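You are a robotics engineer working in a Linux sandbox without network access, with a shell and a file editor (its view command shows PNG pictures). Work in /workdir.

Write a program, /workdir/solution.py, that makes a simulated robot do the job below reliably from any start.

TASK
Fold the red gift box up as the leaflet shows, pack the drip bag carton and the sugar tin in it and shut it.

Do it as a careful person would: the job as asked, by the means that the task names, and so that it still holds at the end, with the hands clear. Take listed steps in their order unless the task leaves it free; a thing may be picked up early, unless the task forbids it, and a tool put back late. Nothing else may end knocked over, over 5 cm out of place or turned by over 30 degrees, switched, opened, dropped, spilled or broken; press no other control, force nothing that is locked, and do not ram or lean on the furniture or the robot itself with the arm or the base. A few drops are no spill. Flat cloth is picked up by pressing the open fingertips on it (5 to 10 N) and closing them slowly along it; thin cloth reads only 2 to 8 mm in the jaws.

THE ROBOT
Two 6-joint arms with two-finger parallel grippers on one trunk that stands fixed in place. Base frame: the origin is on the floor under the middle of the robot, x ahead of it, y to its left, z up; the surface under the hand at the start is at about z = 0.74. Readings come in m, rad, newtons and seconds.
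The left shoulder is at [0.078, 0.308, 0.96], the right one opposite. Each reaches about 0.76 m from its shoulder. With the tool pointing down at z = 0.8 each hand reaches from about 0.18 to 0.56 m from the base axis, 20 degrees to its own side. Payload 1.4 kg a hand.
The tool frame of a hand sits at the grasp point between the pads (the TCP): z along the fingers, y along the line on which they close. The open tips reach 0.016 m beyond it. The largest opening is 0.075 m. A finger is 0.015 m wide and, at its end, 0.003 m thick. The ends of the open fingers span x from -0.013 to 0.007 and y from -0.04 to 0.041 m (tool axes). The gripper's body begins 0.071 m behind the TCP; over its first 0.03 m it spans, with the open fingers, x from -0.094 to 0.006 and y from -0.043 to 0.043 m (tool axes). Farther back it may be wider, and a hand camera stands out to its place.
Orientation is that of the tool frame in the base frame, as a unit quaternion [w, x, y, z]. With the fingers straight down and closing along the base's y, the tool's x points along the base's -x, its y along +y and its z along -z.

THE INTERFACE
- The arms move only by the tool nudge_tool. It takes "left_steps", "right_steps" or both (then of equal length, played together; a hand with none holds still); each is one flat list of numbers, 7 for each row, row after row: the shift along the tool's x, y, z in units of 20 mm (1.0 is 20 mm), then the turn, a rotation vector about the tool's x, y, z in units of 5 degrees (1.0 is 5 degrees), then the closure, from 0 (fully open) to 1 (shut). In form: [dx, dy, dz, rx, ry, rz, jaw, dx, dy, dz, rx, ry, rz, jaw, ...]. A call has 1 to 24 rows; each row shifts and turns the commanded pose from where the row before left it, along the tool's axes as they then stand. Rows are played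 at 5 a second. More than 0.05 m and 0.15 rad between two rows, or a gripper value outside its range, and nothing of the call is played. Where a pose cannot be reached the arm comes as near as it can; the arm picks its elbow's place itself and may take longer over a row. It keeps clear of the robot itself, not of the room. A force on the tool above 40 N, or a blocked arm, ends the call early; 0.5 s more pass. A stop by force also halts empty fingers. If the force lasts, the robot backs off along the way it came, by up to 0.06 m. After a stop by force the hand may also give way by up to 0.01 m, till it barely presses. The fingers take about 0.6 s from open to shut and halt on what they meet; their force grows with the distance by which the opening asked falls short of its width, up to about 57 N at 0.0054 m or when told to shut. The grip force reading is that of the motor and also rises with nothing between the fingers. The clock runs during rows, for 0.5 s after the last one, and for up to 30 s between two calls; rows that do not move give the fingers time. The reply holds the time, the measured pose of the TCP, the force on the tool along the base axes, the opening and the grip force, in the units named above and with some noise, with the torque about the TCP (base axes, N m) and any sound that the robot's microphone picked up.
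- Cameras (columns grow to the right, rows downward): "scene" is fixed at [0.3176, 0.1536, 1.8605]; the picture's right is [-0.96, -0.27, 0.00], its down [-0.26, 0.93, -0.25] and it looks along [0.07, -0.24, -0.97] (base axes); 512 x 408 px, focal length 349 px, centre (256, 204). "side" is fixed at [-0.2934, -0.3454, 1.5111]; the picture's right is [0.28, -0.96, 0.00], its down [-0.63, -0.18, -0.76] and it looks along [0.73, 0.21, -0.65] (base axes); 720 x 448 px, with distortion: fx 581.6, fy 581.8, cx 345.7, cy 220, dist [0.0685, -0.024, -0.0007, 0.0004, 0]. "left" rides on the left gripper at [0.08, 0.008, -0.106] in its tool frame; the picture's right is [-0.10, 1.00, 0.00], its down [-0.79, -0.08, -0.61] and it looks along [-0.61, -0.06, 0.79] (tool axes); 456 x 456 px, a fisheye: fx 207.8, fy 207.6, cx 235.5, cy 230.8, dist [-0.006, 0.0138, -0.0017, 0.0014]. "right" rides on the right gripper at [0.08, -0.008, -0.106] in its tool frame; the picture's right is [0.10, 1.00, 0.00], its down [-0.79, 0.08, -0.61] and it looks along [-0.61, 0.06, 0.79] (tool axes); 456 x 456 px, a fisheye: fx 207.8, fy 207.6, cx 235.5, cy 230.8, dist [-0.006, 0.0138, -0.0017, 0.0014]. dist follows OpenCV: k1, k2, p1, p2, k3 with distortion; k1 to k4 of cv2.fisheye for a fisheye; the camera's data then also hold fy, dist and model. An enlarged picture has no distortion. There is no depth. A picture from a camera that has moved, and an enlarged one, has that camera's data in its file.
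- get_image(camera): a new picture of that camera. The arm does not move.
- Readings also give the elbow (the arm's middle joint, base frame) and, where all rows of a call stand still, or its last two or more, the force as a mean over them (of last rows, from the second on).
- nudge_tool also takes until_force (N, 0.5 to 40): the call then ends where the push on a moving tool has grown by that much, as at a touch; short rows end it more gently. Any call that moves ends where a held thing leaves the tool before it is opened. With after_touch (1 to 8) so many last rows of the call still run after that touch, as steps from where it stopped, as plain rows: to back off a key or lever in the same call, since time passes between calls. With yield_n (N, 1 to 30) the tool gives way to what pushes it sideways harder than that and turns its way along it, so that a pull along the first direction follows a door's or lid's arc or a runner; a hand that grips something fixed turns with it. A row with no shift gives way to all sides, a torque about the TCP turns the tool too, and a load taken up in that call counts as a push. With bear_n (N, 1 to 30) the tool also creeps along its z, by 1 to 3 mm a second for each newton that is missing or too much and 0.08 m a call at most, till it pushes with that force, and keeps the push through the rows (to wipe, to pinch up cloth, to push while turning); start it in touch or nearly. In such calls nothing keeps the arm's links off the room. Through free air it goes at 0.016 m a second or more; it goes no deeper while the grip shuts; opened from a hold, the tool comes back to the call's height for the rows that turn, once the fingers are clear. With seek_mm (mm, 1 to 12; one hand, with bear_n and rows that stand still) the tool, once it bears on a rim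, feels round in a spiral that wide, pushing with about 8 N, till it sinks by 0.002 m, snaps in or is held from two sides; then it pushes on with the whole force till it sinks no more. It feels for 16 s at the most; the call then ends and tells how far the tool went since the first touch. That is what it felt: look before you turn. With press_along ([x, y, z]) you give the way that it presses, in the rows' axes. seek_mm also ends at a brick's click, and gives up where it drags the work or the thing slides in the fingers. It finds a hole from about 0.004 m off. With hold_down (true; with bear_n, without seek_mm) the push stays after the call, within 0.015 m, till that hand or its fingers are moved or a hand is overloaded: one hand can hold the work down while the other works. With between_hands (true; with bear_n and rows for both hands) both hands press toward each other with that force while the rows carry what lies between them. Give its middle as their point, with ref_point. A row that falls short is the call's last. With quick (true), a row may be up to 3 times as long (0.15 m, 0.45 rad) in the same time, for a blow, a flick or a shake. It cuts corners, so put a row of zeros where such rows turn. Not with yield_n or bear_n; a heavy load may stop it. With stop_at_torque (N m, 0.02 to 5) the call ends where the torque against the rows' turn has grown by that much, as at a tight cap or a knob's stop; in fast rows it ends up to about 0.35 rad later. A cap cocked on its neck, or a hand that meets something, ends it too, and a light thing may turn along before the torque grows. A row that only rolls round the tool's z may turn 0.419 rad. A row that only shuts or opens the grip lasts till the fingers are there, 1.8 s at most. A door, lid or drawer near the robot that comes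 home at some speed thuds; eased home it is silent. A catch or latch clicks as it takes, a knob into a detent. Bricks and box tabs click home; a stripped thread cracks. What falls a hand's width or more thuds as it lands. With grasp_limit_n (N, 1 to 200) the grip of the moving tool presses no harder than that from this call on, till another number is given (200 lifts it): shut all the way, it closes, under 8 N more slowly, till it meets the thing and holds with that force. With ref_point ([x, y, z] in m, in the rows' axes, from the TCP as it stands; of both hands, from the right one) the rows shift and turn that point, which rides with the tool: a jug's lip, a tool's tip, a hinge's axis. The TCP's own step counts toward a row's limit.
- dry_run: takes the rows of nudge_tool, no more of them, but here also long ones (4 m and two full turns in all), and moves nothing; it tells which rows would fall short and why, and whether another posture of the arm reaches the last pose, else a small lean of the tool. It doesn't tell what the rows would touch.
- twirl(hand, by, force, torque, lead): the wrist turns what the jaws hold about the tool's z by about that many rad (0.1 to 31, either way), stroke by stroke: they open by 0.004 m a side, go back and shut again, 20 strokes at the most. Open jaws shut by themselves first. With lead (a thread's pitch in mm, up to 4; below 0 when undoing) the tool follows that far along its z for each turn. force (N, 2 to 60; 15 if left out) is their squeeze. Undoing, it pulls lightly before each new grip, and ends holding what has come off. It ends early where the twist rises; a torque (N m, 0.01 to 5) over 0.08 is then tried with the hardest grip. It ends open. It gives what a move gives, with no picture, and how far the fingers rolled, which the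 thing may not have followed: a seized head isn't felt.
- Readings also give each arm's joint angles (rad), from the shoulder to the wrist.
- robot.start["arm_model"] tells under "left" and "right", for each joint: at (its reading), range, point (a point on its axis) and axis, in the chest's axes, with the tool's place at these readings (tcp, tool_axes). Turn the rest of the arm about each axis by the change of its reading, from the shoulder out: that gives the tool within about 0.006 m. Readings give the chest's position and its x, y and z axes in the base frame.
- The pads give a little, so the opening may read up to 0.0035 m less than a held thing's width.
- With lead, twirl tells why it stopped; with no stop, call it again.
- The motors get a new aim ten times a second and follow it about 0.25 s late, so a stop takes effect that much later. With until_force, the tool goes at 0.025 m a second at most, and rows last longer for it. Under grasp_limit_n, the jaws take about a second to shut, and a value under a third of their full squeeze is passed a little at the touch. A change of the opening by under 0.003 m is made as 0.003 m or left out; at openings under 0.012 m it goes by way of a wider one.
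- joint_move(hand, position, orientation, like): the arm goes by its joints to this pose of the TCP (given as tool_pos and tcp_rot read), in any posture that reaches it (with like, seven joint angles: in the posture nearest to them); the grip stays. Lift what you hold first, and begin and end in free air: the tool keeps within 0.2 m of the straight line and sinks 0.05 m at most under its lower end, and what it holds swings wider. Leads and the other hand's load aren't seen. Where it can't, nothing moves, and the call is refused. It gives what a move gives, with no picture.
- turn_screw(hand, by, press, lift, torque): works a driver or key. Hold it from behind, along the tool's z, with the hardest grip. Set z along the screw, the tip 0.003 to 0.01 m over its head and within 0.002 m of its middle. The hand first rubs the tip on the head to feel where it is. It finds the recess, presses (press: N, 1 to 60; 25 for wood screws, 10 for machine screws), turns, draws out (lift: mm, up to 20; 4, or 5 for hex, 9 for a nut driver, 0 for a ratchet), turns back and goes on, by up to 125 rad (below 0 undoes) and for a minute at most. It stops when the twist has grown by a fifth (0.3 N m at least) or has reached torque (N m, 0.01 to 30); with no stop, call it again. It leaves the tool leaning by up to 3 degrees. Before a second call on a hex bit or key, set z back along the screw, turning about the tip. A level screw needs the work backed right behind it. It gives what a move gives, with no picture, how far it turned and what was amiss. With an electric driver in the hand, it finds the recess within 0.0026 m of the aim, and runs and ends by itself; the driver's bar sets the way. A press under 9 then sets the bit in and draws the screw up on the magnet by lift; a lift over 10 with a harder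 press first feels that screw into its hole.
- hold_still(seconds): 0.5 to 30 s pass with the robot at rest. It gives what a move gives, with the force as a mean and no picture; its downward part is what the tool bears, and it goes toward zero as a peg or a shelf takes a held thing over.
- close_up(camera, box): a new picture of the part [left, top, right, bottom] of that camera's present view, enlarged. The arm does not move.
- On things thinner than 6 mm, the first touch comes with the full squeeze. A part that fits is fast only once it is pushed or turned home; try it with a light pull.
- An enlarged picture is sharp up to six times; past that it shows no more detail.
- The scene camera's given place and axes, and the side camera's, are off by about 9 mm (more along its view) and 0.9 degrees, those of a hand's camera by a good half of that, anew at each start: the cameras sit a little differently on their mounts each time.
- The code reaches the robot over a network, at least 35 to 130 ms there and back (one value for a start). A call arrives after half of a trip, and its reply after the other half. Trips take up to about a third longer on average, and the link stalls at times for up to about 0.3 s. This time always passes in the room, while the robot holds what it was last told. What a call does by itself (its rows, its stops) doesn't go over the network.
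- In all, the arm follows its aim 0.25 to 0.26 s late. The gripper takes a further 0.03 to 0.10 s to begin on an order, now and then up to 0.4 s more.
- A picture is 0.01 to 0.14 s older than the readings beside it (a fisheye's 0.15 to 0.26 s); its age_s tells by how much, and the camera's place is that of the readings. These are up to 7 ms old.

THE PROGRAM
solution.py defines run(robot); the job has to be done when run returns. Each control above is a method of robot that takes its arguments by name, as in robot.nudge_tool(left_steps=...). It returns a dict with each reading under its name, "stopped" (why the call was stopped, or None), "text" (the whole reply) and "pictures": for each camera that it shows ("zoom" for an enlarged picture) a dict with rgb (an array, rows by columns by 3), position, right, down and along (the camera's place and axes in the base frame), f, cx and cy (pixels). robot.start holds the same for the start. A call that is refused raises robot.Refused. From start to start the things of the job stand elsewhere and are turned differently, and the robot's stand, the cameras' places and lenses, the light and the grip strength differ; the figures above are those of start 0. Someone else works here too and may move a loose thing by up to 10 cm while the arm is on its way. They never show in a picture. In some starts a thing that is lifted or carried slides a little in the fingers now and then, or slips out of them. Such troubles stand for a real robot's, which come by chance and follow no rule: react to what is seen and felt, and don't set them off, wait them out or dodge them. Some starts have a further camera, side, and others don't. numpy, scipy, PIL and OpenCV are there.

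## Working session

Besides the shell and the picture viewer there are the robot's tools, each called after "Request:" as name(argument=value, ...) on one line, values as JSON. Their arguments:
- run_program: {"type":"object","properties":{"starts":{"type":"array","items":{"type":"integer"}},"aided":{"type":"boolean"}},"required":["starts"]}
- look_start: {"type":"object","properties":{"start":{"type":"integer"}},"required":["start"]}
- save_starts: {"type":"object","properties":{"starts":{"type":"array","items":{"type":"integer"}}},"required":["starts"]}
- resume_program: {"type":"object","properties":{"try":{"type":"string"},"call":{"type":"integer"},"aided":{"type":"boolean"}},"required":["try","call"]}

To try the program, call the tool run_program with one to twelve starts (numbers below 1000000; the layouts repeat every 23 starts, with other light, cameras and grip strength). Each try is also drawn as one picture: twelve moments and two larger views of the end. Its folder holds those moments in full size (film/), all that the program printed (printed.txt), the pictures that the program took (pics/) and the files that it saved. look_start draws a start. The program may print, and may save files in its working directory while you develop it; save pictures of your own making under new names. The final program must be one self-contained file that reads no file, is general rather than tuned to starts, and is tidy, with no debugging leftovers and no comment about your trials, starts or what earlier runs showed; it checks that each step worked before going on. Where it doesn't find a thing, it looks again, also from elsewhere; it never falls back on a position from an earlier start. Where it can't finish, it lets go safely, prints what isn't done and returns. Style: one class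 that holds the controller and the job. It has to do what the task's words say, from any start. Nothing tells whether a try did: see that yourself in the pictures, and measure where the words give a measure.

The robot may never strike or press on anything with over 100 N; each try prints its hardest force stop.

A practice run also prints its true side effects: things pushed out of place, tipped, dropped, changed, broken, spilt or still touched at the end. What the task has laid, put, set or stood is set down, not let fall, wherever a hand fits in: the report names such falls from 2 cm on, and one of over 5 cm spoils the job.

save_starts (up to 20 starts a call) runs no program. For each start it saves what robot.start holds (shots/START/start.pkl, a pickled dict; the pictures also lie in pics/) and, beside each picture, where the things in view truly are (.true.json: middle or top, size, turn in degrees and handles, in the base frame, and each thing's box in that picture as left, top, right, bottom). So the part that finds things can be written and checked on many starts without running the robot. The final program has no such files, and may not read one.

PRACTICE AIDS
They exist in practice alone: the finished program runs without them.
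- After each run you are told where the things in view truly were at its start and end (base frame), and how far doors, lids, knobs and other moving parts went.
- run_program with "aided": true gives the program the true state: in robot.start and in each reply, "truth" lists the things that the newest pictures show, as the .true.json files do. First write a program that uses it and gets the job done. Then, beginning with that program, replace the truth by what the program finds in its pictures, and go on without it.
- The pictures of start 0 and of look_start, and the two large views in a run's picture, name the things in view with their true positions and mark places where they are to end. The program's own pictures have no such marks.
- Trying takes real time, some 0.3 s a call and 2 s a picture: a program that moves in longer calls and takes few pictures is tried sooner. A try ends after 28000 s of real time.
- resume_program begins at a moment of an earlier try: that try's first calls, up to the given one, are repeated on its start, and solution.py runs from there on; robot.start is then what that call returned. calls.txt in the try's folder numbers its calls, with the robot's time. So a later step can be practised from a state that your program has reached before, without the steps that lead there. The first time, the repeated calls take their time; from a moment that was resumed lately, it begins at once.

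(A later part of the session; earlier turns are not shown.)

```bash
cd /workdir && cat src/a_base.py src/b_arm.py src/c_box.py
```

```text
"""Folds a roll-end gift box from its flat blank, packs two things in it and shuts it.

Lengths are in mm, forces in N and angles in degrees; only joint angles are in rad.
The box frame lies in the middle of the box's floor: X to its right, Y toward the lid, Z up.
"""
import re
from types import SimpleNamespace

import cv2
import numpy as np
from scipy.optimize import least_squares
from scipy.spatial.transform import Rotation

UP = np.array([0., 0., 1.])
NONE = np.zeros(3)


# ---------------------------------------------------------------- geometry

def rot(vector):
    return cv2.Rodrigues(np.asarray(vector, float))[0]


def rotvec(matrix):
    return cv2.Rodrigues(matrix)[0].ravel()


def rx(degrees):
    return rot([np.radians(degrees), 0, 0])


def ry(degrees):
    return rot([0, np.radians(degrees), 0])


def rz(degrees):
    return rot([0, 0, np.radians(degrees)])


def cos(degrees):
    return np.cos(np.radians(degrees))


def sin(degrees):
    return np.sin(np.radians(degrees))


def wrap(degrees, period=360):
    return (degrees + period / 2) % period - period / 2


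def azimuth(vector):
    return np.degrees(np.arctan2(vector[1], vector[0]))


def norm(vector):
    return np.linalg.norm(vector, axis=-1)


def unit(vector):
    return vector / (norm(vector)[..., None] + 1e-12)


def dot(a, b):
    return (a * b).sum(-1)


def cross(a, b):
    return a[..., [1, 2, 0]] * b[..., [2, 0, 1]] - a[..., [2, 0, 1]] * b[..., [1, 2, 0]]


def from_axes(*axes):
    return Rotation.from_matrix(np.array(axes).T).as_matrix()


def tool(camera, toward=0., lean=0.):
    """Fingers down, with the hand's camera at one azimuth and the hand leaning toward another."""
    return rz(toward) @ ry(lean) @ rz(camera + 180 - toward) @ np.diag([-1., 1., -1.])


# ---------------------------------------------------------------- arms

TIP = np.array([0., 0., 16.])
WIDE = 75.
HAND_BULK = [((95, 0, -132), 30), ((0, 0, -190), 50)]            # balls around the camera and the wrist
MOUNT_FRONT = 170                                                # x of the plate that bears the arms
STRETCHED = .36                                                  # rad of the elbow, just short of straight
JOINTS = [0, 1, 3, 4, 5, 6]
STIFFNESS = np.array([80e3, 80e3, 80e3, 10e3, 10e3, 10e3])      # N mm per rad
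FRICTION = np.array([.004, .007, .007, .006, .005, .005])        # rad by which a joint trails
FLEX = np.radians([.04, .04, .04, .2, .2, .2]) / 1000            # rad per N mm, past the motor
PLAY = np.radians(.12)
LINK_WEIGHTS = np.array([14.7, 9.8, 4.4, 3.9, 7.4])
# Spread of what is calibrated: joint zeros, tilt and shift of the stand, turn and shift of the camera.
ERROR_SPREAD = np.r_[np.radians([.7, 1, 1, 2, 2, 2, .5, 1.5]), 5, 4, 3, np.radians([.5, .5, .5]), 6, 6, 6]


def chain(arm, q):
    """The fingertips' pose and the joints' places and axes, by the maker's model."""
    R, t = np.eye(3), NONE
    points, axes = np.zeros((6, 3)), np.zeros((6, 3))
    for i in range(6):
        points[i], axes[i] = R @ arm.points[i] + t, R @ arm.axes[i]
        R = R @ rot(arm.axes[i] * (q[i] - arm.zero[i]))
        t = points[i] - R @ arm.points[i]
    return R @ arm.tip + t, R @ arm.turn, points, axes


def solve(arm, p, R, q=None):
    """Link angles that bring the fingertips to a pose, and by how much they miss it.

    At a joint's limit the hand gives up its lean rather than its place.
    """
    tilt = rot([*arm.errors[6:8], 0])
    p, R = arm.points[0] + tilt.T @ (p - arm.points[0] - arm.errors[8:11]), tilt.T @ R
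    low, high = arm.low + arm.errors[:6] + .03, arm.high + arm.errors[:6] - .03
    low[2] = STRETCHED
    if q is None:
        q = np.array([np.radians(azimuth(p - arm.points[0])) * arm.axes[0, 2], .7, 1.3, 1.1, 1.57, 0.])
        _, now, _, axes = chain(arm, q)
        q[5] = np.clip(rotvec(R @ now.T) @ axes[5], low[5], high[5])
    for _ in range(30):
        at, now, points, axes = chain(arm, q)
        miss = np.r_[p - at, 200 * rotvec(R @ now.T)]
        J = np.r_[cross(axes, at - points).T, 200 * axes.T]
        step = np.linalg.solve(J.T @ J + 10 * np.eye(6), J.T @ miss)
        free = np.where(step > 0, q < high, q > low)
        if not free.all():
            J, weights = J * free, np.repeat([1, .03], 3)
            step = np.linalg.solve((J.T * weights) @ J + 10 * np.eye(6), J.T @ (weights * miss))
        q = np.clip(q + step * min(1, .4 / (abs(step).max() + 1e-9)), low, high)
        if norm(step) < 2e-4:
            break
    return q, norm(miss)


def levers(arm, q):
    p, _, points, axes = chain(arm, q)
    return cross(axes, p - points)


def slack(arm, q, lag, force=NONE):
    """How far the links stand off their motors, by weight, play and the fingertips' push."""
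    p, R, points, axes = chain(arm, q)
    centres = np.array([points[1:3].mean(0), points[2:4].mean(0), points[4], points[5], p + R @ [-30, 0, -116]])
    torque = np.triu(cross(centres[None] - points[:, None], axes[:, None])[..., 2], -1) @ LINK_WEIGHTS
    torque -= cross(axes, p - points) @ force
    return FLEX * torque + PLAY * np.tanh(torque / 100 - 1.5 * lag / FRICTION * (np.arange(6) == 0))


def true_pose(arm, q, errors):
    p, R = chain(arm, q + errors[:6])[:2]
    tilt = rot([*errors[6:8], 0])
    return arm.points[0] + errors[8:11] + tilt @ (p - arm.points[0]), tilt @ R


def camera_pose(arm, q, errors):
    p, R = true_pose(arm, q, errors)
    return p + R @ (arm.camera[0] + errors[14:17]), R @ rot(errors[11:14]) @ arm.camera[1]


# ---------------------------------------------------------------- the box

def lay_out_blank():
    """For each panel: its parent, the point of its crease nearest the middle, and its outline."""
    def mirrored(half):
        return half + [(-x, y) for x, y in half[::-1]]

    ear = [(90, 57.2), (136, 57.2), (140, 61.2), (140, 95), (115, 109), (90, 111)]
    wing = [(82.3, 116), (90, 117), (99, 121), (107, 127), (115, 135), (124, 147), (131.8, 160), (131.8, 193.5),
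            (82.3, 211)]
    panels = {
        'floor': (None, (0, 0), mirrored([(93.2, -54), (93.2, 54)])),
        'front': ('floor', (0, -54), mirrored([(90.4, -54), (90.4, -112.6), (11, -112.6), (9, -106), (3.5, -102)])),
        'back': ('floor', (0, 54), mirrored([(90.4, 54), (90.4, 113)])),
        'lid': ('back', (0, 113), mirrored([(82.4, 113), (82.4, 217.7)])),
        'tuck': ('lid', (0, 217.7), mirrored([(77.3, 217.7), (77.3, 248), (75.7, 256.3), (71, 263.3), (64, 268),
                                              (56, 269.6)]))}
    for sign, side in ((-1, 'left'), (1, 'right')):
        for name, parent, crease, outline in (
                ('front ear', 'front', 90, [(x, -y) for x, y in ear]),
                ('back ear', 'back', 90, ear),
                ('wing', 'lid', 82.3, wing),
                ('outer', 'floor', 93.2, [(93.2, -55), (152.6, -55.2), (152.6, 55.2), (93.2, 55)]),
                ('top', f'{side} outer', 152.3, [(152.3, -51.2), (159, -51), (159, 51), (152.3, 51.2)]),
                ('inner', f'{side} top', 159, [(159, -51), (216.2, -48.2), (216.2, 48.2), (159, 51)])):
            panels[f'{side} {name}'] = (parent, (sign * crease, 0), [(sign * x, y) for x, y in outline])
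    return {name: make_panel(*panel) for name, panel in panels.items()}


def make_panel(parent, crease, outline):
    crease, outline = np.array([*crease, 0.]), np.array(outline, np.float32)
    return SimpleNamespace(parent=parent, crease=crease, out=unit(crease), outline=outline,
                           length=(outline @ unit(crease)[:2]).max() - norm(crease))


def sample_outline(outline, spacing=4):
    """Points along a polygon and the outward normal at each."""
    points, normals = [], []
    sense = np.sign(cv2.contourArea(outline, True))
    for a, b in zip(outline, np.roll(outline, -1, 0)):
        count = max(1, int(norm(b - a) / spacing))
        for i in range(count):
            points.append([*(a + (b - a) * (i + .5) / count), 0])
            normals.append(sense * unit(np.array([b[1] - a[1], a[0] - b[0], 0.])))
    return np.array(points), np.array(normals)


def carries(upper, name):
    return name is not None and (name == upper or carries(upper, PANELS[name].parent))


def chart_blank():
    """A map of the flat blank with the number of the panel at each mm, or -1."""
    chart = np.full((600, 600), -1, np.int32)
    for i, panel in enumerate(PANELS.values()):
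        cv2.fillPoly(chart, [np.round(panel.outline + 300).astype(np.int32)], i)
    return chart


def panel_at(points):
    x, y = np.moveaxis(np.clip(points[..., :2] + 300.5, 0, 599).astype(int), -1, 0)
    return CHART[y, x]


HALF = 1.5      # half the card's thickness
PANELS = lay_out_blank()
RIMS = {name: sample_outline(panel.outline) for name, panel in PANELS.items()}
OWNER = np.concatenate([[i] * len(RIMS[name][0]) for i, name in enumerate(PANELS)])
CARRIED = {upper: np.array([carries(upper, name) for name in PANELS])[OWNER] for upper in PANELS}
CHART = chart_blank()
SWINGS = dict(front=(0, 115), back=(0, 115), lid=(-60, 100), tuck=(-21, 125), ear=(-60, 125), wing=(-21, 125),
              outer=(0, 95), top=(0, 100), inner=(0, 112))
AJAR = dict(lid=66, tuck=106)       # a lid that has sprung up again with its flap inside
JOINED = np.array([[a == PANELS[b].parent or b == PANELS[a].parent for a in PANELS] + [False] for b in PANELS])
BEYOND = np.concatenate([panel_at(points + 2.5 * outward) for points, outward in RIMS.values()])
CREASED = JOINED[OWNER, BEYOND]

# The things to pack are known by a mark on their tops: the carton's green stripe, and all of the tin's blue lid.
CARTON = SimpleNamespace(name='drip bag carton', squeeze=7, mark=(100, 18), mark_offset=18.5,
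                         tint=np.array([-1, 1.3, -.3]), tint_range=(.03, .25))
TIN = SimpleNamespace(name='sugar tin', squeeze=12, mark=(91, 55), mark_offset=0,
                      tint=np.array([-.7, -.3, 1]), tint_range=(-.08, .2))
THING_OUTLINE, THING_HEIGHT = (100, 55), 18
PACKING_LEANS = range(-10, 36, 5)


def is_shut(box):
    return box['back'] + box['lid'] > 176


def frames(box):
    """For each panel, the turn and shift that take it from the flat blank to where it is."""
    placed = {'floor': (rz(box['yaw']), np.array([box['x'], box['y'], box['z']]))}
    for name, panel in list(PANELS.items())[1:]:
        R, t = placed[panel.parent]
        folded = R @ rot(cross(panel.out, UP) * np.radians(box[name]))
        placed[name] = folded, t + (R - folded) @ panel.crease
    return placed


def rims(placed):
    """Points along the edges of all panels, with the outward and the face normal at each."""
    parts = [(RIMS[name][0] @ R.T + t, RIMS[name][1] @ R.T, np.tile(R[:, 2], (len(RIMS[name][0]), 1)))
             for name, (R, t) in placed.items()]
    return [np.concatenate(part) for part in zip(*parts)]


def motion(placed, key, points, index):
    """How these rim points move for a unit change in one figure of the box."""
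    if key in ('x', 'y', 'z'):
        return np.tile(np.eye(3)['xyz'.index(key)], (len(points), 1))
    if key == 'yaw':
        return np.radians(cross(UP, points - placed['floor'][1]))
    (R, t), panel = placed[key], PANELS[key]
    return np.radians(cross(R @ cross(panel.out, UP), points - R @ panel.crease - t)) * CARRIED[key][index, None]
```

```bash
cd /workdir && cat src/d_see.py
```

```text
# ---------------------------------------------------------------- pictures

def redness(colours):
    return (colours[..., 0] - colours[..., 1]) / (colours[..., 0] + 10)


def is_warm(colours):
    return colours[..., 0] - colours[..., 2] > .2 * colours[..., 0] + 8


def card_limit(image):
    """The redness that parts the card from the table. Where it is overexposed, the card is known by its hue."""
    warm = image[is_warm(image)]
    (r, g, b), red = warm.T, redness(warm)
    card = (red > .41) | ((r > 235) & (r - g > np.maximum(60, 2 * (g - b))))
    return (np.median(np.r_[red[card], [.6] * 200]) + np.median(np.r_[red[~card], [.1] * 200])) / 2


def make_view(picture):
    image = cv2.GaussianBlur(np.asarray(picture['rgb'], np.float32), (0, 0), .7)
    return SimpleNamespace(
        image=image, limit=card_limit(image), p=np.array(picture['position']) * 1000,
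        R=from_axes(picture['right'], picture['down'], picture['along']),
        focus=np.array([picture['f'], picture.get('fy', picture['f'])]),
        centre=np.array([picture['cx'], picture['cy']]) - .5,
        fisheye=np.r_[np.array(picture['dist'])[::-1], 1] if picture.get('model') == 'fisheye' else None)


def through_lens(view, local):
    if view.fisheye is None:
        return local[..., :2] / np.maximum(local[..., 2:], 1) * view.focus + view.centre
    radius = norm(local[..., :2]) + 1e-9
    angle = np.arctan2(radius, local[..., 2])
    scale = angle * np.polyval(view.fisheye, angle ** 2) / radius
    return local[..., :2] * scale[..., None] * view.focus + view.centre


def project(view, points):
    return through_lens(view, (points - view.p) @ view.R)


def pick(image, pixels):
    pixels = np.clip(pixels, -9, 9999).astype(np.float32)
    return cv2.remap(image, pixels[..., 0], pixels[..., 1], cv2.INTER_LINEAR)


def silhouette(view, points, faces):
    mask = np.zeros(view.image.shape[:2], np.uint8)
    for side in (-HALF, 0, HALF):
        pixels = np.round(np.clip(project(view, points + side * faces), -999, 1999) * 8).astype(np.int32)
        for outline in np.split(pixels, np.nonzero(np.diff(OWNER))[0] + 1):
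            cv2.fillPoly(mask, [outline], 1, shift=3)
    return mask


def find_outline(view, placed, reach):
    """Where the card's outline lies in a view, within so many pixels of where the model has it.

    Gives the rim points found, how many pixels each lies farther out, and the pixels for each mm moved.
    """
    points, outward, faces = rims(placed)
    mask = silhouette(view, points, faces)
    _, normals, gains = edge_motion(view, points, outward, faces)
    points = points + HALF * np.sign(dot(gains, faces))[:, None] * faces
    pixels = project(view, points)
    index = np.nonzero(~pick(mask, pixels[:, None] + normals[:, None] * np.arange(2, 6)[:, None]).any(1))[0]
    if not len(index):
        return index, points[index], np.zeros(0), gains[index]

    steps = np.arange(-reach - 4, reach + 4.1, .5)
    colours = pick(view.image, pixels[index, None] + normals[index, None] * steps[:, None])
    red = redness(colours)
    ground = (red < view.limit) & (is_warm(colours) | (colours[..., 0] > 120))
    mean = np.full((1, 8), 1 / 8, np.float32)
    within = cv2.filter2D(np.clip((red - view.limit) / .08, -1, 1).astype(np.float32), -1, mean, anchor=(7, 0))
    beyond = cv2.filter2D(ground.astype(np.float32) * 2 - 1, -1, mean, anchor=(0, 0))
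    best = (within + beyond - .4 * abs(steps) / (reach + 1))[:, 8:-8].argmax(1) + 8
    rows = np.arange(len(index))
    across = colours[rows[:, None], best[:, None] + np.arange(-7, 8)]
    across = across - across[:, -2:].mean(1, keepdims=True)
    card = across[:, :2].mean(1, keepdims=True)
    share = np.clip(dot(across, card) / (dot(card, card) + 1e-6), 0, 1)
    good = (within[rows, best] > .5) & (beyond[rows, best] > .5)
    index = index[good]
    return index, points[index], (steps[best] + (share.sum(1) - 7.5) / 2)[good], gains[index]


def seen_edges(view, placed):
    """The rim points at which a face of the card ends in a view: their numbers, places, pixels, the outward
    direction in the picture, and the pixels along that for each mm moved."""
    points, outward, faces = rims(placed)
    turns, shifts = map(np.array, zip(*placed.values()))
    eyes = (view.p - shifts)[:, None] @ turns
    facing = np.sign(eyes[:, 0, 2])
    points = points + HALF * facing[OWNER, None] * faces + CREASED[:, None] * outward
    ends = ~CREASED | (facing[OWNER] < facing[BEYOND])
    index = np.nonzero(ends & (abs(dot(unit(view.p - points), faces)) > .06))[0]
    local = (points[index] - shifts[:, None]) @ turns
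    share = local[..., 2:] / (local[..., 2:] - eyes[..., 2:])
    hidden = (share[..., 0] > 0) & (panel_at(local + share * (eyes - local)) == np.arange(len(turns))[:, None])
    index = index[~hidden.any(0)]
    return index, points[index], *edge_motion(view, points[index], outward[index], faces[index])


def edge_motion(view, points, outward, faces):
    pixels = project(view, points)
    slopes = np.stack([project(view, points + step) - pixels for step in np.eye(3) / 10], -1) * 10
    normals = unit(dot(slopes, cross(outward, faces)[:, None]))[:, ::-1] * [1, -1]
    normals *= np.sign(dot(dot(slopes, outward[:, None]), normals))[:, None]
    return pixels, normals, (slopes * normals[..., None]).sum(1)


def edge_strength(view, pixels, normals, steps):
    """From 0 to 1, how plainly red card ends at these steps along the normals; and the change of colour there."""
    inner, outer = [pick(view.image, pixels[:, None] + normals[:, None] * (steps + off)[:, None])
                    for off in (-1.3, 1.3)]
    contrast = (redness(inner) - redness(outer)) / .2 + norm(inner - outer) / (norm(inner + outer) + 40) / .2
    return np.clip((redness(inner) - view.limit) / .08 + 1, 0, 1) * np.tanh(contrast.clip(0)), norm(inner - outer)


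def find_edges(view, placed, reach):
    """Like find_outline, for all the edges of a partly folded box."""
    index, points, pixels, normals, gains = seen_edges(view, placed)
    steps, rows = np.arange(-reach - 1.5, reach + 1.6, .5), np.arange(len(index))
    strength, change = edge_strength(view, pixels, normals, steps)
    peaks = (change >= np.roll(change, 1, 1)) & (change >= np.roll(change, -1, 1))
    best = (strength * peaks - .3 * abs(steps) / (reach + 1))[:, 3:-3].argmax(1) + 3
    before, peak, after = [change[rows, best + off] for off in (-1, 0, 1)]
    good = peaks[rows, best] & (strength[rows, best] > .45)
    misses = steps[best] + (after - before) / (2 * peak - before - after + 1e-6) / 4
    return index[good], points[good], misses[good], gains[good]


def shadow(view, placed, scale):
    """The box's silhouette in a picture that is smaller by this factor."""
    mask = np.zeros(np.array(view.image.shape[:2]) // scale, np.float32)
    for name, (R, t) in placed.items():
        pixels = (project(view, PANELS[name].outline @ R[:, :2].T + t) + .5) / scale - .5
        cv2.fillPoly(mask, [np.round(np.clip(pixels, -999, 1999) * 8).astype(np.int32)], 1, shift=3)
    return mask


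def evidence_of_card(view, scale):
    red = np.clip((redness(view.image) - view.limit) / .05, -1, 1).astype(np.float32)
    return cv2.resize(red, (red.shape[1] // scale, red.shape[0] // scale), interpolation=cv2.INTER_AREA)


def likeness(box, views):
    """How well the edges and the silhouette of the box agree with the views."""
    placed, score = frames(box), 0
    for view in views:
        _, _, pixels, normals, _ = seen_edges(view, placed)
        strength = edge_strength(view, pixels, normals, np.array([-1.5, 0, 1.5]))[0].max(1)
        score += (strength - .45).sum() + (shadow(view, placed, 3) * view.evidence).sum() / 10
    return score


def scan_angle(box, name, views):
    """The angle of one crease at which the box looks most like the views."""
    return max([box[name], *np.arange(*SWINGS[name.split()[-1]], 3.)],
               key=lambda angle: likeness({**box, name: angle}, views) - min(abs(angle - box[name]) / 4, 6))


def scan_pose(box, view, most):
    """The box, shifted and turned by up to so much, so that it covers the red of a view from above best."""
    evidence, options = np.pad(evidence_of_card(view, 3), 60, constant_values=-.3), []
    for turn in range(-most, most + 1, 2):
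        mask = shadow(view, frames({**box, 'yaw': box['yaw'] + turn}), 3)
        _, score, _, shift = cv2.minMaxLoc(cv2.matchTemplate(evidence, mask, cv2.TM_CCORR))
        options.append((score - abs(turn) / 2, turn, shift))
    _, turn, shift = max(options)
    pixel = project(view, np.array([box['x'], box['y'], box['z']])) + 3 * (np.array(shift) - 60)
    ray = view.R @ [*(pixel - view.centre) / view.focus, 1]
    x, y, _ = view.p + ray * (box['z'] - view.p[2]) / ray[2]
    return {**box, 'x': x, 'y': y, 'yaw': box['yaw'] + turn}


def mismatch(box, view):
    """The area, in square cm, over which the box's silhouette and the red of a view plainly differ."""
    red = cv2.morphologyEx((evidence_of_card(view, 1) > 0).astype(np.uint8), cv2.MORPH_CLOSE, np.ones((7, 7)))
    mask, patches = shadow(view, frames(box), 1), cv2.findContours(red, cv2.RETR_EXTERNAL, cv2.CHAIN_APPROX_SIMPLE)[0]
    red = cv2.drawContours(0 * red, sorted(patches, key=cv2.contourArea)[-1:], -1, 1, -1)
    odd = cv2.morphologyEx((red != mask).astype(np.uint8), cv2.MORPH_OPEN, np.ones((5, 5)))
    return odd.sum() * ((view.p[2] - box['z']) / view.focus[0] / 10) ** 2


def fit_box(box, spread, views, reaches=(12, 8, 5, 3, 2), find=find_outline):
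    """Fits the figures named in spread, and the cameras within their own spread, to the card's outline.

    Gives the box and the doubt left in each figure. The views are corrected in place.
    """
    box, keys = dict(box), list(spread)
    prior = np.concatenate([[spread[key] for key in keys]] + [view.spread for view in views]) ** -2.
    total = np.zeros(len(prior))
    for reach in reaches:
        placed, rows, misses = frames(box), [], []
        for n, view in enumerate(views):
            index, points, miss, gains = find(view, placed, reach)
            row = np.zeros((len(index), len(prior)))
            for i, key in enumerate(keys):
                row[:, i] = dot(gains, motion(placed, key, points, index))
            row[:, len(keys) + 6 * n:][:, :6] = -np.c_[gains, cross(points - view.p, gains)]
            view.support = (abs(miss) < 1).sum()
            rows.append(row)
            misses.append(miss)
        J, miss = np.concatenate(rows), np.concatenate(misses)
        step = np.zeros(len(prior))
        for scale in np.geomspace(reach, reach / 4, 5):
            weights = 1 / (1 + ((miss - J @ step) / scale) ** 2) ** 2 / (1 + 2 * scale) ** 2
            information = (J.T * weights) @ J + np.diag(prior)
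            step = np.linalg.solve(information, J.T @ (weights * miss) - prior * total)
        total += step
        for key, change in zip(keys, step):
            box[key] += change
        for view, change in zip(views, step[len(keys):].reshape(-1, 6)):
            view.p, view.R = view.p + change[:3], rot(change[3:]) @ view.R
    return box, np.linalg.inv(information)


def fit_folded(box, views, loose, free):
    """Fits the pose of the box and its free creases. The loose ones may be far from where they are expected."""
    def refine(box, views, spread, *reaches):
        return fit_box(box, spread, views, reaches, find_edges)[0]

    views = [SimpleNamespace(**vars(view), evidence=evidence_of_card(view, 3)) for view in views]
    pose = dict(x=6, y=6, yaw=3)
    box = refine(scan_pose(box, views[0], 20), views[:1], pose, 8, 5, 3)
    refine(box, views[1:], {}, 8, 5, 3)
    for _ in range(2):
        for name in loose:
            box[name] = scan_angle(box, name, views)
        box = refine(box, views, {**pose, **dict.fromkeys(free, 4), **dict.fromkeys(loose, 10)}, 10, 6, 4, 3, 2)
    return likeness(box, views), box


def camera_spread(shift, turn):
    return np.repeat([shift, np.radians(turn)], 3)


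def grid_around(p, half, cell):
    """Points of a level square."""
    x, y = np.meshgrid(*[np.arange(-half, half + 1., cell)] * 2)
    return np.stack([x, y, 0 * x], -1) + p


def table_grid(z):
    return grid_around([400, 0, z], 680, 4)[:, 70:-30]


def stamp(grid, *outlines):
    """A mask of polygons on a level grid."""
    mask, cell = np.zeros(grid.shape[:2], np.float32), norm(grid[0, 1] - grid[0, 0])
    for outline in outlines:
        cv2.fillPoly(mask, [np.round((outline - grid[0, 0, :2]) / cell * 8).astype(np.int32)], 1, shift=3)
    return mask


def laid(outline, x, y, yaw):
    return outline @ rz(yaw)[:2, :2].T + [x, y]


def oblong(length, width):
    return np.array([(-1, -1), (1, -1), (1, 1), (-1, 1)]) * [length / 2, width / 2]


def search_blank(view, z):
    """The place and turn of the flat blank that fit a view best, and how well, from 0 to 1."""
    grid = table_grid(z)
    colours = pick(view.image, project(view, grid))
    evidence = np.where(redness(colours) > view.limit, 1, -1. * is_warm(colours)).astype(np.float32)
    best = (0, 0, 0, 0)
    for yaw in range(-180, 180, 3):
        shape = stamp(grid_around(NONE, 320, 4), *[laid(panel.outline, 0, 0, yaw) for panel in PANELS.values()])
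        kernel = 2 * shape - cv2.dilate(shape, np.ones((9, 9)))
        _, score, _, (i, j) = cv2.minMaxLoc(cv2.filter2D(evidence, -1, kernel, borderType=cv2.BORDER_CONSTANT))
        best = max(best, (score / abs(kernel).sum(), *grid[j, i, :2], yaw))
    return best


def search_thing(view, thing, grid, step, where=True):
    """How well, from 0 to 1, a thing's coloured mark shows on a level grid, and the thing's place and turn."""
    colours = pick(view.image, project(view, grid)) + 10
    tint = np.clip(colours @ thing.tint / colours.sum(-1), *thing.tint_range).astype(np.float32)
    around, best = grid_around(NONE, 72, norm(grid[0, 1] - grid[0, 0])), (0, 0, 0, 0)
    for yaw in range(0, 180, step):
        mark, area = [stamp(around, laid(oblong(*np.add(thing.mark, rim)), 0, 0, yaw)) for rim in (0, 24)]
        kernel = mark - area * mark.sum() / area.sum()
        mean, square = [cv2.filter2D(tint ** power, -1, area / area.sum()) for power in (1, 2)]
        spread = np.sqrt((square - mean ** 2 + (np.ptp(thing.tint_range) / 12) ** 2) * area.sum() * (kernel ** 2).sum())
        _, score, _, (i, j) = cv2.minMaxLoc(cv2.filter2D(tint, -1, kernel) / spread * where)
        best = max(best, (score, j, i, yaw))
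    score, j, i, yaw = best

    def lettering(side):
        face = (grid_around(NONE, 44, 1)[30:-30] + [0, 26 * side, 0]) @ rz(yaw).T + grid[j, i]
        shade = pick(view.image[..., 1], project(view, face))
        strokes = cv2.morphologyEx(shade, cv2.MORPH_BLACKHAT, np.ones((13, 13)))
        return np.percentile(strokes, 75) * np.percentile(abs(np.diff(shade)), 75)

    return score, grid[j, i] + rz(yaw) @ [0, max(-1, 1, key=lettering) * thing.mark_offset, 0], yaw


def find_table(view, z):
    """Masks on the table's grid: where its bare top is seen, and all that lies between."""
    colours = pick(view.image, project(view, table_grid(z)))
    warmth = np.clip((colours[..., 0] - colours[..., 2]) / (colours[..., 0] + 10) * 600, 0, 255).astype(np.uint8)
    bare = (colours[..., 0] > 0) & (redness(colours) < view.limit)
    top = (bare & (warmth > cv2.threshold(warmth[bare], 0, 1, cv2.THRESH_OTSU)[0])).astype(np.uint8)
    top = cv2.morphologyEx(cv2.medianBlur(top, 5), cv2.MORPH_OPEN, np.ones((9, 9)))
    patches = cv2.findContours(top, cv2.RETR_EXTERNAL, cv2.CHAIN_APPROX_SIMPLE)[0]
    large = [patch for patch in patches if cv2.contourArea(patch) > max(map(cv2.contourArea, patches)) / 5]
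    whole = cv2.fillConvexPoly(np.zeros_like(top), cv2.convexHull(np.concatenate(large)), 1)
    return top & whole, whole


def finger_ends(opening):
    return np.array([[5.8, side * (opening / 2 + 1.7), -1.5] for side in (-1, 1)])


def find_finger_ends(view, camera, opening):
    """The pixels at which the two open fingers end, in an enlarged picture of the hand's own camera."""
    warmth = view.image[..., 0] - view.image[..., 2]
    dark = (warmth < np.maximum(.5 * cv2.dilate(warmth, np.ones((31, 31))), 15)).astype(np.float32)
    found = []
    for side, end in zip((-1, 1), finger_ends(opening)):
        corners = end + [[0, 0, 0], [0, 4 * side, -20], [0, -1.7 * side, -20], [-25, -1.7 * side, -20]]
        pixels = through_lens(view, (corners - camera[0]) @ camera[1])
        shape = np.zeros((61, 61), np.float32)
        cv2.fillConvexPoly(shape, cv2.convexHull((pixels - pixels[0] + 30).astype(np.int32)), 1)
        score = cv2.filter2D(dark, -1, shape / shape.sum() - (1 - shape) / (1 - shape).sum() * 2)
        rows, columns = np.indices(score.shape)
        score[np.hypot(columns - pixels[0, 0], rows - pixels[0, 1]) > .17 * view.focus[0]] = -1
        _, best, _, (u, v) = cv2.minMaxLoc(score)
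        near = (dark > 0) & (abs(columns - u) < 12) & (abs(rows - v) < 15)
        if best < .45 or not near.any():
            return None
        top = rows[near].min()
        found.append([columns[near & (rows < top + 4)].mean(), top - .5])
    return np.array(found)
```

```bash
cd /workdir && cat src/e_move.py src/f_look.py
```

```text
# Where the hands look at the flat blank from: x, y and z from its middle, and the hand's turn as tool() takes it.
FIRST_STATIONS = [(0, 100, 160, 150, 140, 12), (50, -20, 110, 200, 140, 30), (-20, 0, 90, 90, 190, 25),
                  (-30, 90, 80, 200, 60, 35)]
SECOND_STATIONS = [(60, 120, 110, 110, 80, 30), (0, -40, 70, 180, 100, 50), (-40, 130, 60, 220, 140, 10),
                   (-30, -20, 110, 130, 120, 5), (10, 80, 70, 180, 180, 30)]
# How a wall is nudged in (1) or out (-1): how far from its crease and its middle, and the hand's turn.
NUDGES = {('back', 1): (37, 80, -95, 8, 63), ('back', -1): (50, 45, -120, -70, 35),
          ('front', 1): (48, 65, 10, -45, 27), ('front', -1): (50, 45, -150, 30, 25)}
# How the tuck flap is led in: angles of the lid and the flap, the hand's tilt and opening, and its push along Y and Z.
TUCKING = [(36, 84, 30, 41, (1, -1.5)), (37, 96, 32, 40, (2, -2.5)), (40, 106, 34, 38, (2.5, -3)),
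           (45, 113, 36, 35, (3, -3.5)), (51, 117, 38, 34, (3, -4)), (57, 118, 38, 34, (3, -4)),
           (63, 117, 38, 34, (3, -4)), (68, 114, 38, 34, (2.5, -4)), (70, 108, 38, 36, (1.5, -4))]
HOVERS = [(270, 450, 1000), (380, 330, 950), (300, 180, 985)]


class Trouble(Exception):
    """The job cannot go on."""


class Setback(Exception):
    """A step has failed and may be tried again."""


def between(start, end, least=1):
    """Aims (place, turn, opening) that lead from one to another in steps that a row can take."""
    shift, turn = end[0] - start[0], rotvec(start[1].T @ end[1])
    count = max(least, int(max(norm(shift) / 48, norm(turn) / .145)) + 1)
    return [(start[0] + share * shift, start[1] @ rot(share * turn), end[2])
            for share in np.arange(1, count + 1) / count]


def level(tracks):
    """Makes the hands' lists of aims equally long."""
    length = max(len(aims) for _, aims in tracks)
    return [(arm, aims + aims[-1:] * (length - len(aims))) for arm, aims in tracks]


def way(p=None, R=None, opening=None, force=NONE, step=30., rest=0):
    """A waypoint of the fingertips: the force they are to exert there, the mm a row, and rows of rest after it."""
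    return SimpleNamespace(p=p, R=R, opening=opening, force=np.asarray(force, float), step=step, rest=rest)


class GiftPacker:
    def __init__(self, robot):
        self.robot = robot
        self.reading = robot.start
        self.left, self.right = self.arms = [self.make_arm('left', 1), self.make_arm('right', -1)]
        self.scene = make_view(robot.start['pictures']['scene'])
        self.scene_errors = np.zeros(6)
        self.box = dict(dict.fromkeys(PANELS, 0.), z=741.5)
        self.sessions, self.places, self.latched, self.clicks = [], {}, set(), 0
        self.home = self.sideways = self.table = self.bare_table = self.fore = self.hind = self.seen = None

    def make_arm(self, name, sign):
        start = self.robot.start
        model, chest = start['arm_model'][name], np.array(start['chest position'])
        turn = from_axes(*model['tool_axes'])
        low, high = np.array(model['range'])[JOINTS].T
        arm = SimpleNamespace(
            name=name, sign=sign, zero=np.array(model['at'])[JOINTS], low=low, high=high, turn=turn,
            points=(np.array(model['point'])[JOINTS] + chest) * 1000, axes=unit(np.array(model['axis'])[JOINTS]),
            tip=(np.array(model['tcp']) + chest) * 1000 + turn @ TIP, errors=np.zeros(len(ERROR_SPREAD)),
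            opening=WIDE, sightings=[])
        self.adopt_reading(arm)
        tcp, R = self.read_pose(arm)
        view = make_view(start['pictures'][name])
        arm.camera, arm.view = (R.T @ (view.p - tcp) - TIP, R.T @ view.R), view
        return arm

    # ------------------------------------------------------------ moving

    def other(self, arm):
        return self.right if arm is self.left else self.left

    def note(self, reading):
        self.reading = reading
        self.clicks += 'click' in str(reading.get('heard'))

    def joints(self, arm):
        return np.array(self.reading[f'{arm.name}_joint angles'])[JOINTS]

    def gap(self, arm):
        return self.reading[f'{arm.name}_opening'] * 1000

    def read_pose(self, arm):
        R = Rotation.from_quat(np.roll(self.reading[f'{arm.name}_tcp_rot'], -1)).as_matrix()
        return np.array(self.reading[f'{arm.name}_tool_pos']) * 1000, R

    def command_reading(self, arm):
        """Commands the pose that is read, so that the pose from which the next rows count is known."""
        try:
            self.robot.joint_move(hand=arm.name, position=list(self.reading[f'{arm.name}_tool_pos']),
                                  orientation=list(self.reading[f'{arm.name}_tcp_rot']),
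                                  like=list(self.reading[f'{arm.name}_joint angles']))
        except self.robot.Refused as refusal:
            print(f'{arm.name} hand: {refusal}')
        arm.sent = (*self.read_pose(arm), arm.opening)
        return arm.sent

    def adopt_reading(self, arm):
        arm.aim = self.command_reading(arm)
        arm.order, arm.lag, arm.force = self.joints(arm), np.zeros(6), NONE
        arm.q = arm.order + arm.errors[:6]
        arm.p, arm.R = true_pose(arm, arm.order, arm.errors)

    def push(self, arm):
        """The force that the fingertips exert, from how far the soft joints are held off their orders."""
        q = self.joints(arm)
        A = levers(arm, q) / (STIFFNESS * FRICTION)[:, None]
        return np.linalg.lstsq(A, (arm.order - arm.lag - q) / FRICTION, rcond=None)[0]

    def links(self, arm, force=NONE):
        q = self.joints(arm)
        return q + slack(arm, q, arm.lag, force)

    def felt(self, arm):
        """Where the fingertips truly are."""
        return true_pose(arm, self.links(arm, self.push(arm)), arm.errors)[0]

    def plan(self, arm, point):
        """The aims for one waypoint. Turns are made joint by joint, so that the wrist stays within its range."""
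        p0, R0, q0, force0, opening0 = arm.p, arm.R, arm.q, arm.force, arm.opening
        p1 = p0 if point.p is None else np.asarray(point.p, float)
        R1 = R0 if point.R is None else point.R
        opening1 = opening0 if point.opening is None else point.opening
        turn = rotvec(R1 @ R0.T)
        far = norm(turn) > .8
        q1 = solve(arm, p1, R1)[0] if far else q0
        sweep = abs(q1 - q0).sum() if far else norm(turn)
        count = int(max(norm(p1 - p0) / point.step, sweep / min(.12, point.step / 100),
                        norm(point.force - force0) * 3 / point.step)) + 1
        aims = []
        for share in np.arange(1, count + 1) / count:
            if far and share < 1:
                R = true_pose(arm, q0 + share * (q1 - q0) - arm.errors[:6], arm.errors)[1]
            else:
                R = rot(turn * share) @ R0
            arm.p, arm.R, arm.force = p0 + share * (p1 - p0), R, force0 + share * (point.force - force0)
            arm.opening = opening0 + share * (opening1 - opening0)
            aims += self.order(arm)
        return aims + aims[-1:] * point.rest

    def order(self, arm):
        """Aims for the arm's new target, which is set off by what its force and the joints' friction will take."""
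        q = solve(arm, arm.p, arm.R, arm.q)[0]
        arm.lag, arm.q = np.clip(arm.lag + 2 * (q - arm.q), -FRICTION, FRICTION), q
        motors = q - arm.errors[:6] - slack(arm, q, arm.lag, arm.force)
        arm.order = np.clip(motors + arm.lag + levers(arm, q) @ arm.force / STIFFNESS, arm.low, arm.high)
        tip, R = chain(arm, arm.order)[:2]
        before, arm.aim = arm.aim, (tip - R @ TIP, R, arm.opening)
        return between(before, arm.aim)

    def rows(self, arm, aims):
        rows = []
        for aim in aims:
            (p0, R0, _), (p1, R1, opening), arm.sent = arm.sent, aim, aim
            rows += [*(p1 - p0) @ R0 / 20, *np.degrees(rotvec(R0.T @ R1)) / 5, np.clip(1 - opening / WIDE, 0, 1)]
        return [float(value) for value in rows]

    def play(self, tracks, **options):
        """Plays the aims of one hand or both.

        A call that ends early resets the commands of both arms. After a mere slip or a row that fell a little
        short, the hands go on from where they are.
        """
        tracks, breaks = level(tracks), 0
        while tracks[0][1]:
            steps = {f'{arm.name}_steps': self.rows(arm, aims[:24]) for arm, aims in tracks}
            self.note(self.robot.nudge_tool(**steps, **options))
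            short = re.search(r'out of reach.*', self.reading['text'])
            why = self.reading['stopped'] or (short and short[0])
            if not why:
                tracks = [(arm, aims[24:]) for arm, aims in tracks]
                continue
            breaks += 1
            if breaks > 4 or not re.search('left the tool|out of reach', why):
                for arm in self.arms:
                    self.adopt_reading(arm)
                raise Setback(why)
            row = re.search(r'row (\d+)', why)
            rest = {arm.name: aims[int(row[1]) + 1 if row else 1:] for arm, aims in tracks}
            ahead = [rest.get(arm.name) or [arm.aim] for arm in self.arms]
            tracks = level([(arm, between(self.command_reading(arm), aims[0], 4) + aims[1:])
                            for arm, aims in zip(self.arms, ahead)])

    def move(self, arm, *points, **options):
        self.play([(arm, [aim for point in points for aim in self.plan(arm, point)])], **options)

    def move_both(self, *pairs):
        """Moves the hands in step through pairs of waypoints, the left hand's first."""
        tracks = [(arm, []) for arm in self.arms]
        for pair in pairs:
            tracks = level([(arm, aims + self.plan(arm, point)) for (arm, aims), point in zip(tracks, pair)])
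        self.play(tracks)

    def trace(self, arm, *points):
        """Takes a hand through waypoints one by one, each set off by what it fell short of those before."""
        off = NONE
        for point in points:
            self.move(arm, way(point.p + off, point.R, point.opening, point.force, point.step))
            off = np.clip(off + .7 * (point.p - self.felt(arm)), -12, 12)

    def settle(self, arm):
        self.trace(arm, *[way(arm.p, step=3)] * 3)

    def wait(self, seconds):
        self.note(self.robot.hold_still(seconds=float(seconds)))

    def rise(self, arm, height):
        """Waypoints that draw a hand back along its fingers, then up to this height over the table."""
        top = self.box['z'] + height
        back = arm.p - arm.R[:, 2] * np.clip(top - arm.p[2], 0, 85)
        return [way(step=15), way(back, step=20), way([*back[:2], max(top, back[2])])]

    def over(self, arm, p, R, opening, height):
        """Waypoints to above a place, crossing at this height over the table."""
        return self.rise(arm, height) + [way([*p[:2], max(p[2], self.box['z'] + height)], R, opening, step=40)]

    def reach(self, arm, p, R, opening=0, height=85):
        """Waypoints that bring the fingertips to a place, at last along the fingers."""
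        before = p - 80 * R[:, 2]
        return self.over(arm, before, R, opening, height) + [way(before), way(p, step=15)]

    def park(self, *arms):
        """Takes hands to beside the work, from where their cameras overlook it."""
        for arm in arms:
            place = np.array([340, 395 * arm.sign, 965.])
            if norm(arm.p - place) > 1:
                self.move(arm, *self.over(arm, place, tool(170 * arm.sign, 124 * arm.sign, 41), WIDE, 120))

    def hover(self, x, y, z):
        for arm in self.arms:
            self.move(arm, *self.over(arm, np.array([x, y * arm.sign, z], float), tool(180), WIDE, 200))

    def at(self, x, y, z=0., box=None):
        """A point of the box frame in the base frame."""
        box = box or self.box
        return rz(box['yaw']) @ [x, y, z] + [box['x'], box['y'], box['z']]

    def along(self, x, y, z=0.):
        return rz(self.box['yaw']) @ [x, y, z]

    def in_box_frame(self, p):
        return (p - self.at(0, 0)) @ rz(self.box['yaw'])

    def hand(self, camera, toward=0., lean=0.):
        """A turn of the hand, by azimuths in the box frame."""
        return rz(self.box['yaw']) @ tool(camera, toward, lean)

    # ------------------------------------------------------------ looking

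    def enlarged(self, camera, view, pixel, half):
        height, width = view.image.shape[:2]
        half = min(half, height / 2 - 1)
        u, v = np.clip(pixel, half, [width - half, height - half])
        frame = [int(u - half), int(v - half), int(u + half), int(v + half)]
        return make_view(self.robot.close_up(camera=camera, box=frame)['pictures']['zoom'])

    def view_from(self, arm, p=None, radius=0):
        """A picture of a hand's camera or, with no arm, of the scene camera: all of it, or enlarged around a point."""
        if arm:
            camera, lens, given = arm.name, arm.view, self.read_pose(arm)[1] @ arm.camera[1]
            place, turn = camera_pose(arm, self.links(arm, arm.force), arm.errors)
        else:
            camera, lens, given = 'scene', self.scene, self.scene.R
            place, turn = lens.p + self.scene_errors[:3], rot(self.scene_errors[3:]) @ given
        if p is None:
            view = make_view(self.robot.get_image(camera=camera)['pictures'][camera])
        else:
            pixel = through_lens(lens, (p - place) @ turn)
            view = self.enlarged(camera, lens, pixel, radius * lens.focus[0] / norm(p - place))
        view.p, view.R = place, turn @ given.T @ view.R
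        view.spread = camera_spread(1, .3) if arm else camera_spread(.5, .02)
        return view

    def find_blank(self):
        for _ in range(3):
            score, x, y, yaw = search_blank(self.view_from(None), self.box['z'])
            if score > .5:
                self.box.update(x=x, y=y, yaw=yaw)
                view = self.view_from(None, self.at(0, 70), 260)
                self.box = fit_box(self.box, dict(x=20, y=20, yaw=10), [view])[0]
                self.seen = dict(self.box)
                return view
            self.hover(*HOVERS[0])
        raise Trouble('the flat box was not found')

    def look(self):
        """Finds anew where the box is and how far its creases are folded, whether or not the last step has worked."""
        def fit(guess, loose):
            free = [name for name, panel in list(PANELS.items())[1:]
                    if not (is_shut(guess) if carries('lid', panel.parent) else name.split()[0] in self.latched)]
            return fit_folded(guess, views, [name for name in free if name in loose], free)

        def views_around(box):
            points = rims(frames(box))[0]
            middle = (points.min(0) + points.max(0)) / 2
            radius = max(norm(points - middle).max(), 150) + 25
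            return [self.view_from(arm, middle, radius) for arm in (None, *self.arms)]

        self.wait(.5)
        loose = [name for name in PANELS if self.box[name] != self.seen[name]]
        guesses = [{**self.box, **{name: self.box[name] + share * (self.seen[name] - self.box[name]) for name in loose}}
                   for share in (0, .5, 1)]
        if is_shut(self.box):
            guesses.append({**self.box, **AJAR})
        for _ in range(3):
            views = views_around(guesses[0])
            _, box = max((fit(guess, loose) for guess in guesses), key=lambda result: result[0])
            odd = mismatch(box, views[0])
            if odd < 5:
                break
            overview = self.view_from(None, self.at(0, 0), 450)
            guesses, loose = [scan_pose(guess, overview, 90) for guess in (box, self.box, self.seen)], PANELS
        if odd > 60:
            raise Trouble('the box was not found')
        self.box, self.seen = box, dict(box)

    def calibrate(self, stations):
        """Learns how the arms and cameras are off, by looking at the flat blank from several stations."""
        for _ in range(3):
            view = self.find_blank()
            view.spread = camera_spread(15, 1.5)
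            session = SimpleNamespace(box=dict(self.box), sights=[], shift=np.zeros(3))
            session.sights.append((None, view, fit_box(self.box, {}, [view], (5, 3, 2))[1]))
            self.sessions.append(session)
            middle = np.clip(self.at(0, 60), [390, -50, 0], [440, 50, 1000])
            for arm in self.arms:
                for x, y, z, camera, toward, lean in stations:
                    R = tool(camera * arm.sign, toward * arm.sign, lean)
                    self.move(arm, way(middle + [x, y * arm.sign, z], R, WIDE, step=40))
                    self.sight_blank(arm, session)
                self.park(arm)
                self.sight_blank(arm, session)
            before = dict(self.box)
            self.find_blank()
            if sum(norm(self.at(0, y) - self.at(0, y, box=before)) for y in (0, 200)) < 6:
                return
            self.sessions.pop()
        raise Trouble('the flat box does not lie still')

    def sight_blank(self, arm, session):
        self.wait(.5)
        view = self.view_from(arm)
        view.links = self.links(arm)
        if len(arm.sightings) < 3:
            zoom = self.enlarged(arm.name, arm.view, through_lens(arm.view, -arm.camera[0] @ arm.camera[1]),
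                                 .45 * arm.view.focus[0])
            ends = find_finger_ends(zoom, arm.camera, self.gap(arm))
            if ends is not None:
                arm.sightings.append((zoom, self.gap(arm), ends))
        turn = rz(session.box['yaw'] - self.box['yaw'])
        view.p, view.R = self.at(0, 0, box=session.box) + turn @ (view.p - self.at(0, 0)), turn @ view.R
        view.spread = camera_spread(15, 4)
        doubt = fit_box(session.box, {}, [view], (35, 28, 20, 14, 9, 5, 3, 2))[1]
        if view.support > 70:
            session.sights.append((arm, view, doubt + np.diag(camera_spread(.4, .1) ** 2)))
            self.adjust()

    def adjust(self):
        """Finds the errors of both arms and of the scene camera, and the table's height, that explain all sights."""
        size = len(ERROR_SPREAD)
        spread = np.r_[ERROR_SPREAD, ERROR_SPREAD, camera_spread(12, .9), 15, [50] * 3 * len(self.sessions)]
        whiten = {id(view): np.linalg.inv(np.linalg.cholesky(doubt))
                  for session in self.sessions for _, view, doubt in session.sights}

        def unpack(scaled):
            left, right, scene, height, shifts = np.split(scaled * spread, [size, 2 * size, 2 * size + 6, 2 * size + 7])
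            return {'left': left, 'right': right}, scene, 741.5 + height[0], shifts.reshape(-1, 3)

        def misfit(scaled):
            errors, scene, z, shifts = unpack(scaled)
            groups = []
            for session, (x, y, yaw) in zip(self.sessions, shifts):
                origin, back = self.at(0, 0, box=session.box), rz(-yaw)
                for arm, view, _ in session.sights:
                    p, R = (camera_pose(arm, view.links, errors[arm.name]) if arm else
                            (self.scene.p + scene[:3], rot(scene[3:]) @ self.scene.R))
                    p = origin + back @ (p - [origin[0] + x, origin[1] + y, z])
                    groups.append(whiten[id(view)] @ np.r_[p - view.p, rotvec(back @ R @ view.R.T)])
            for arm in self.arms:
                p, R = arm.camera[0] + errors[arm.name][14:], rot(errors[arm.name][11:14]) @ arm.camera[1]
                groups += [(through_lens(zoom, (finger_ends(gap) - p) @ R) - ends).ravel()
                           for zoom, gap, ends in arm.sightings]
            return np.concatenate([group / (1 + group @ group / 16) ** .3 for group in groups] + [scaled])

        guess = np.r_[self.left.errors, self.right.errors, self.scene_errors, self.box['z'] - 741.5,
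                      np.concatenate([session.shift for session in self.sessions])]
        errors, self.scene_errors, z, shifts = unpack(least_squares(misfit, guess / spread, ftol=1e-3, max_nfev=25).x)
        self.left.errors, self.right.errors = errors['left'], errors['right']
        for session, shift in zip(self.sessions, shifts):
            session.shift = shift
        self.box.update({key: session.box[key] + change for key, change in zip(('x', 'y', 'yaw'), shift)}, z=z)
```

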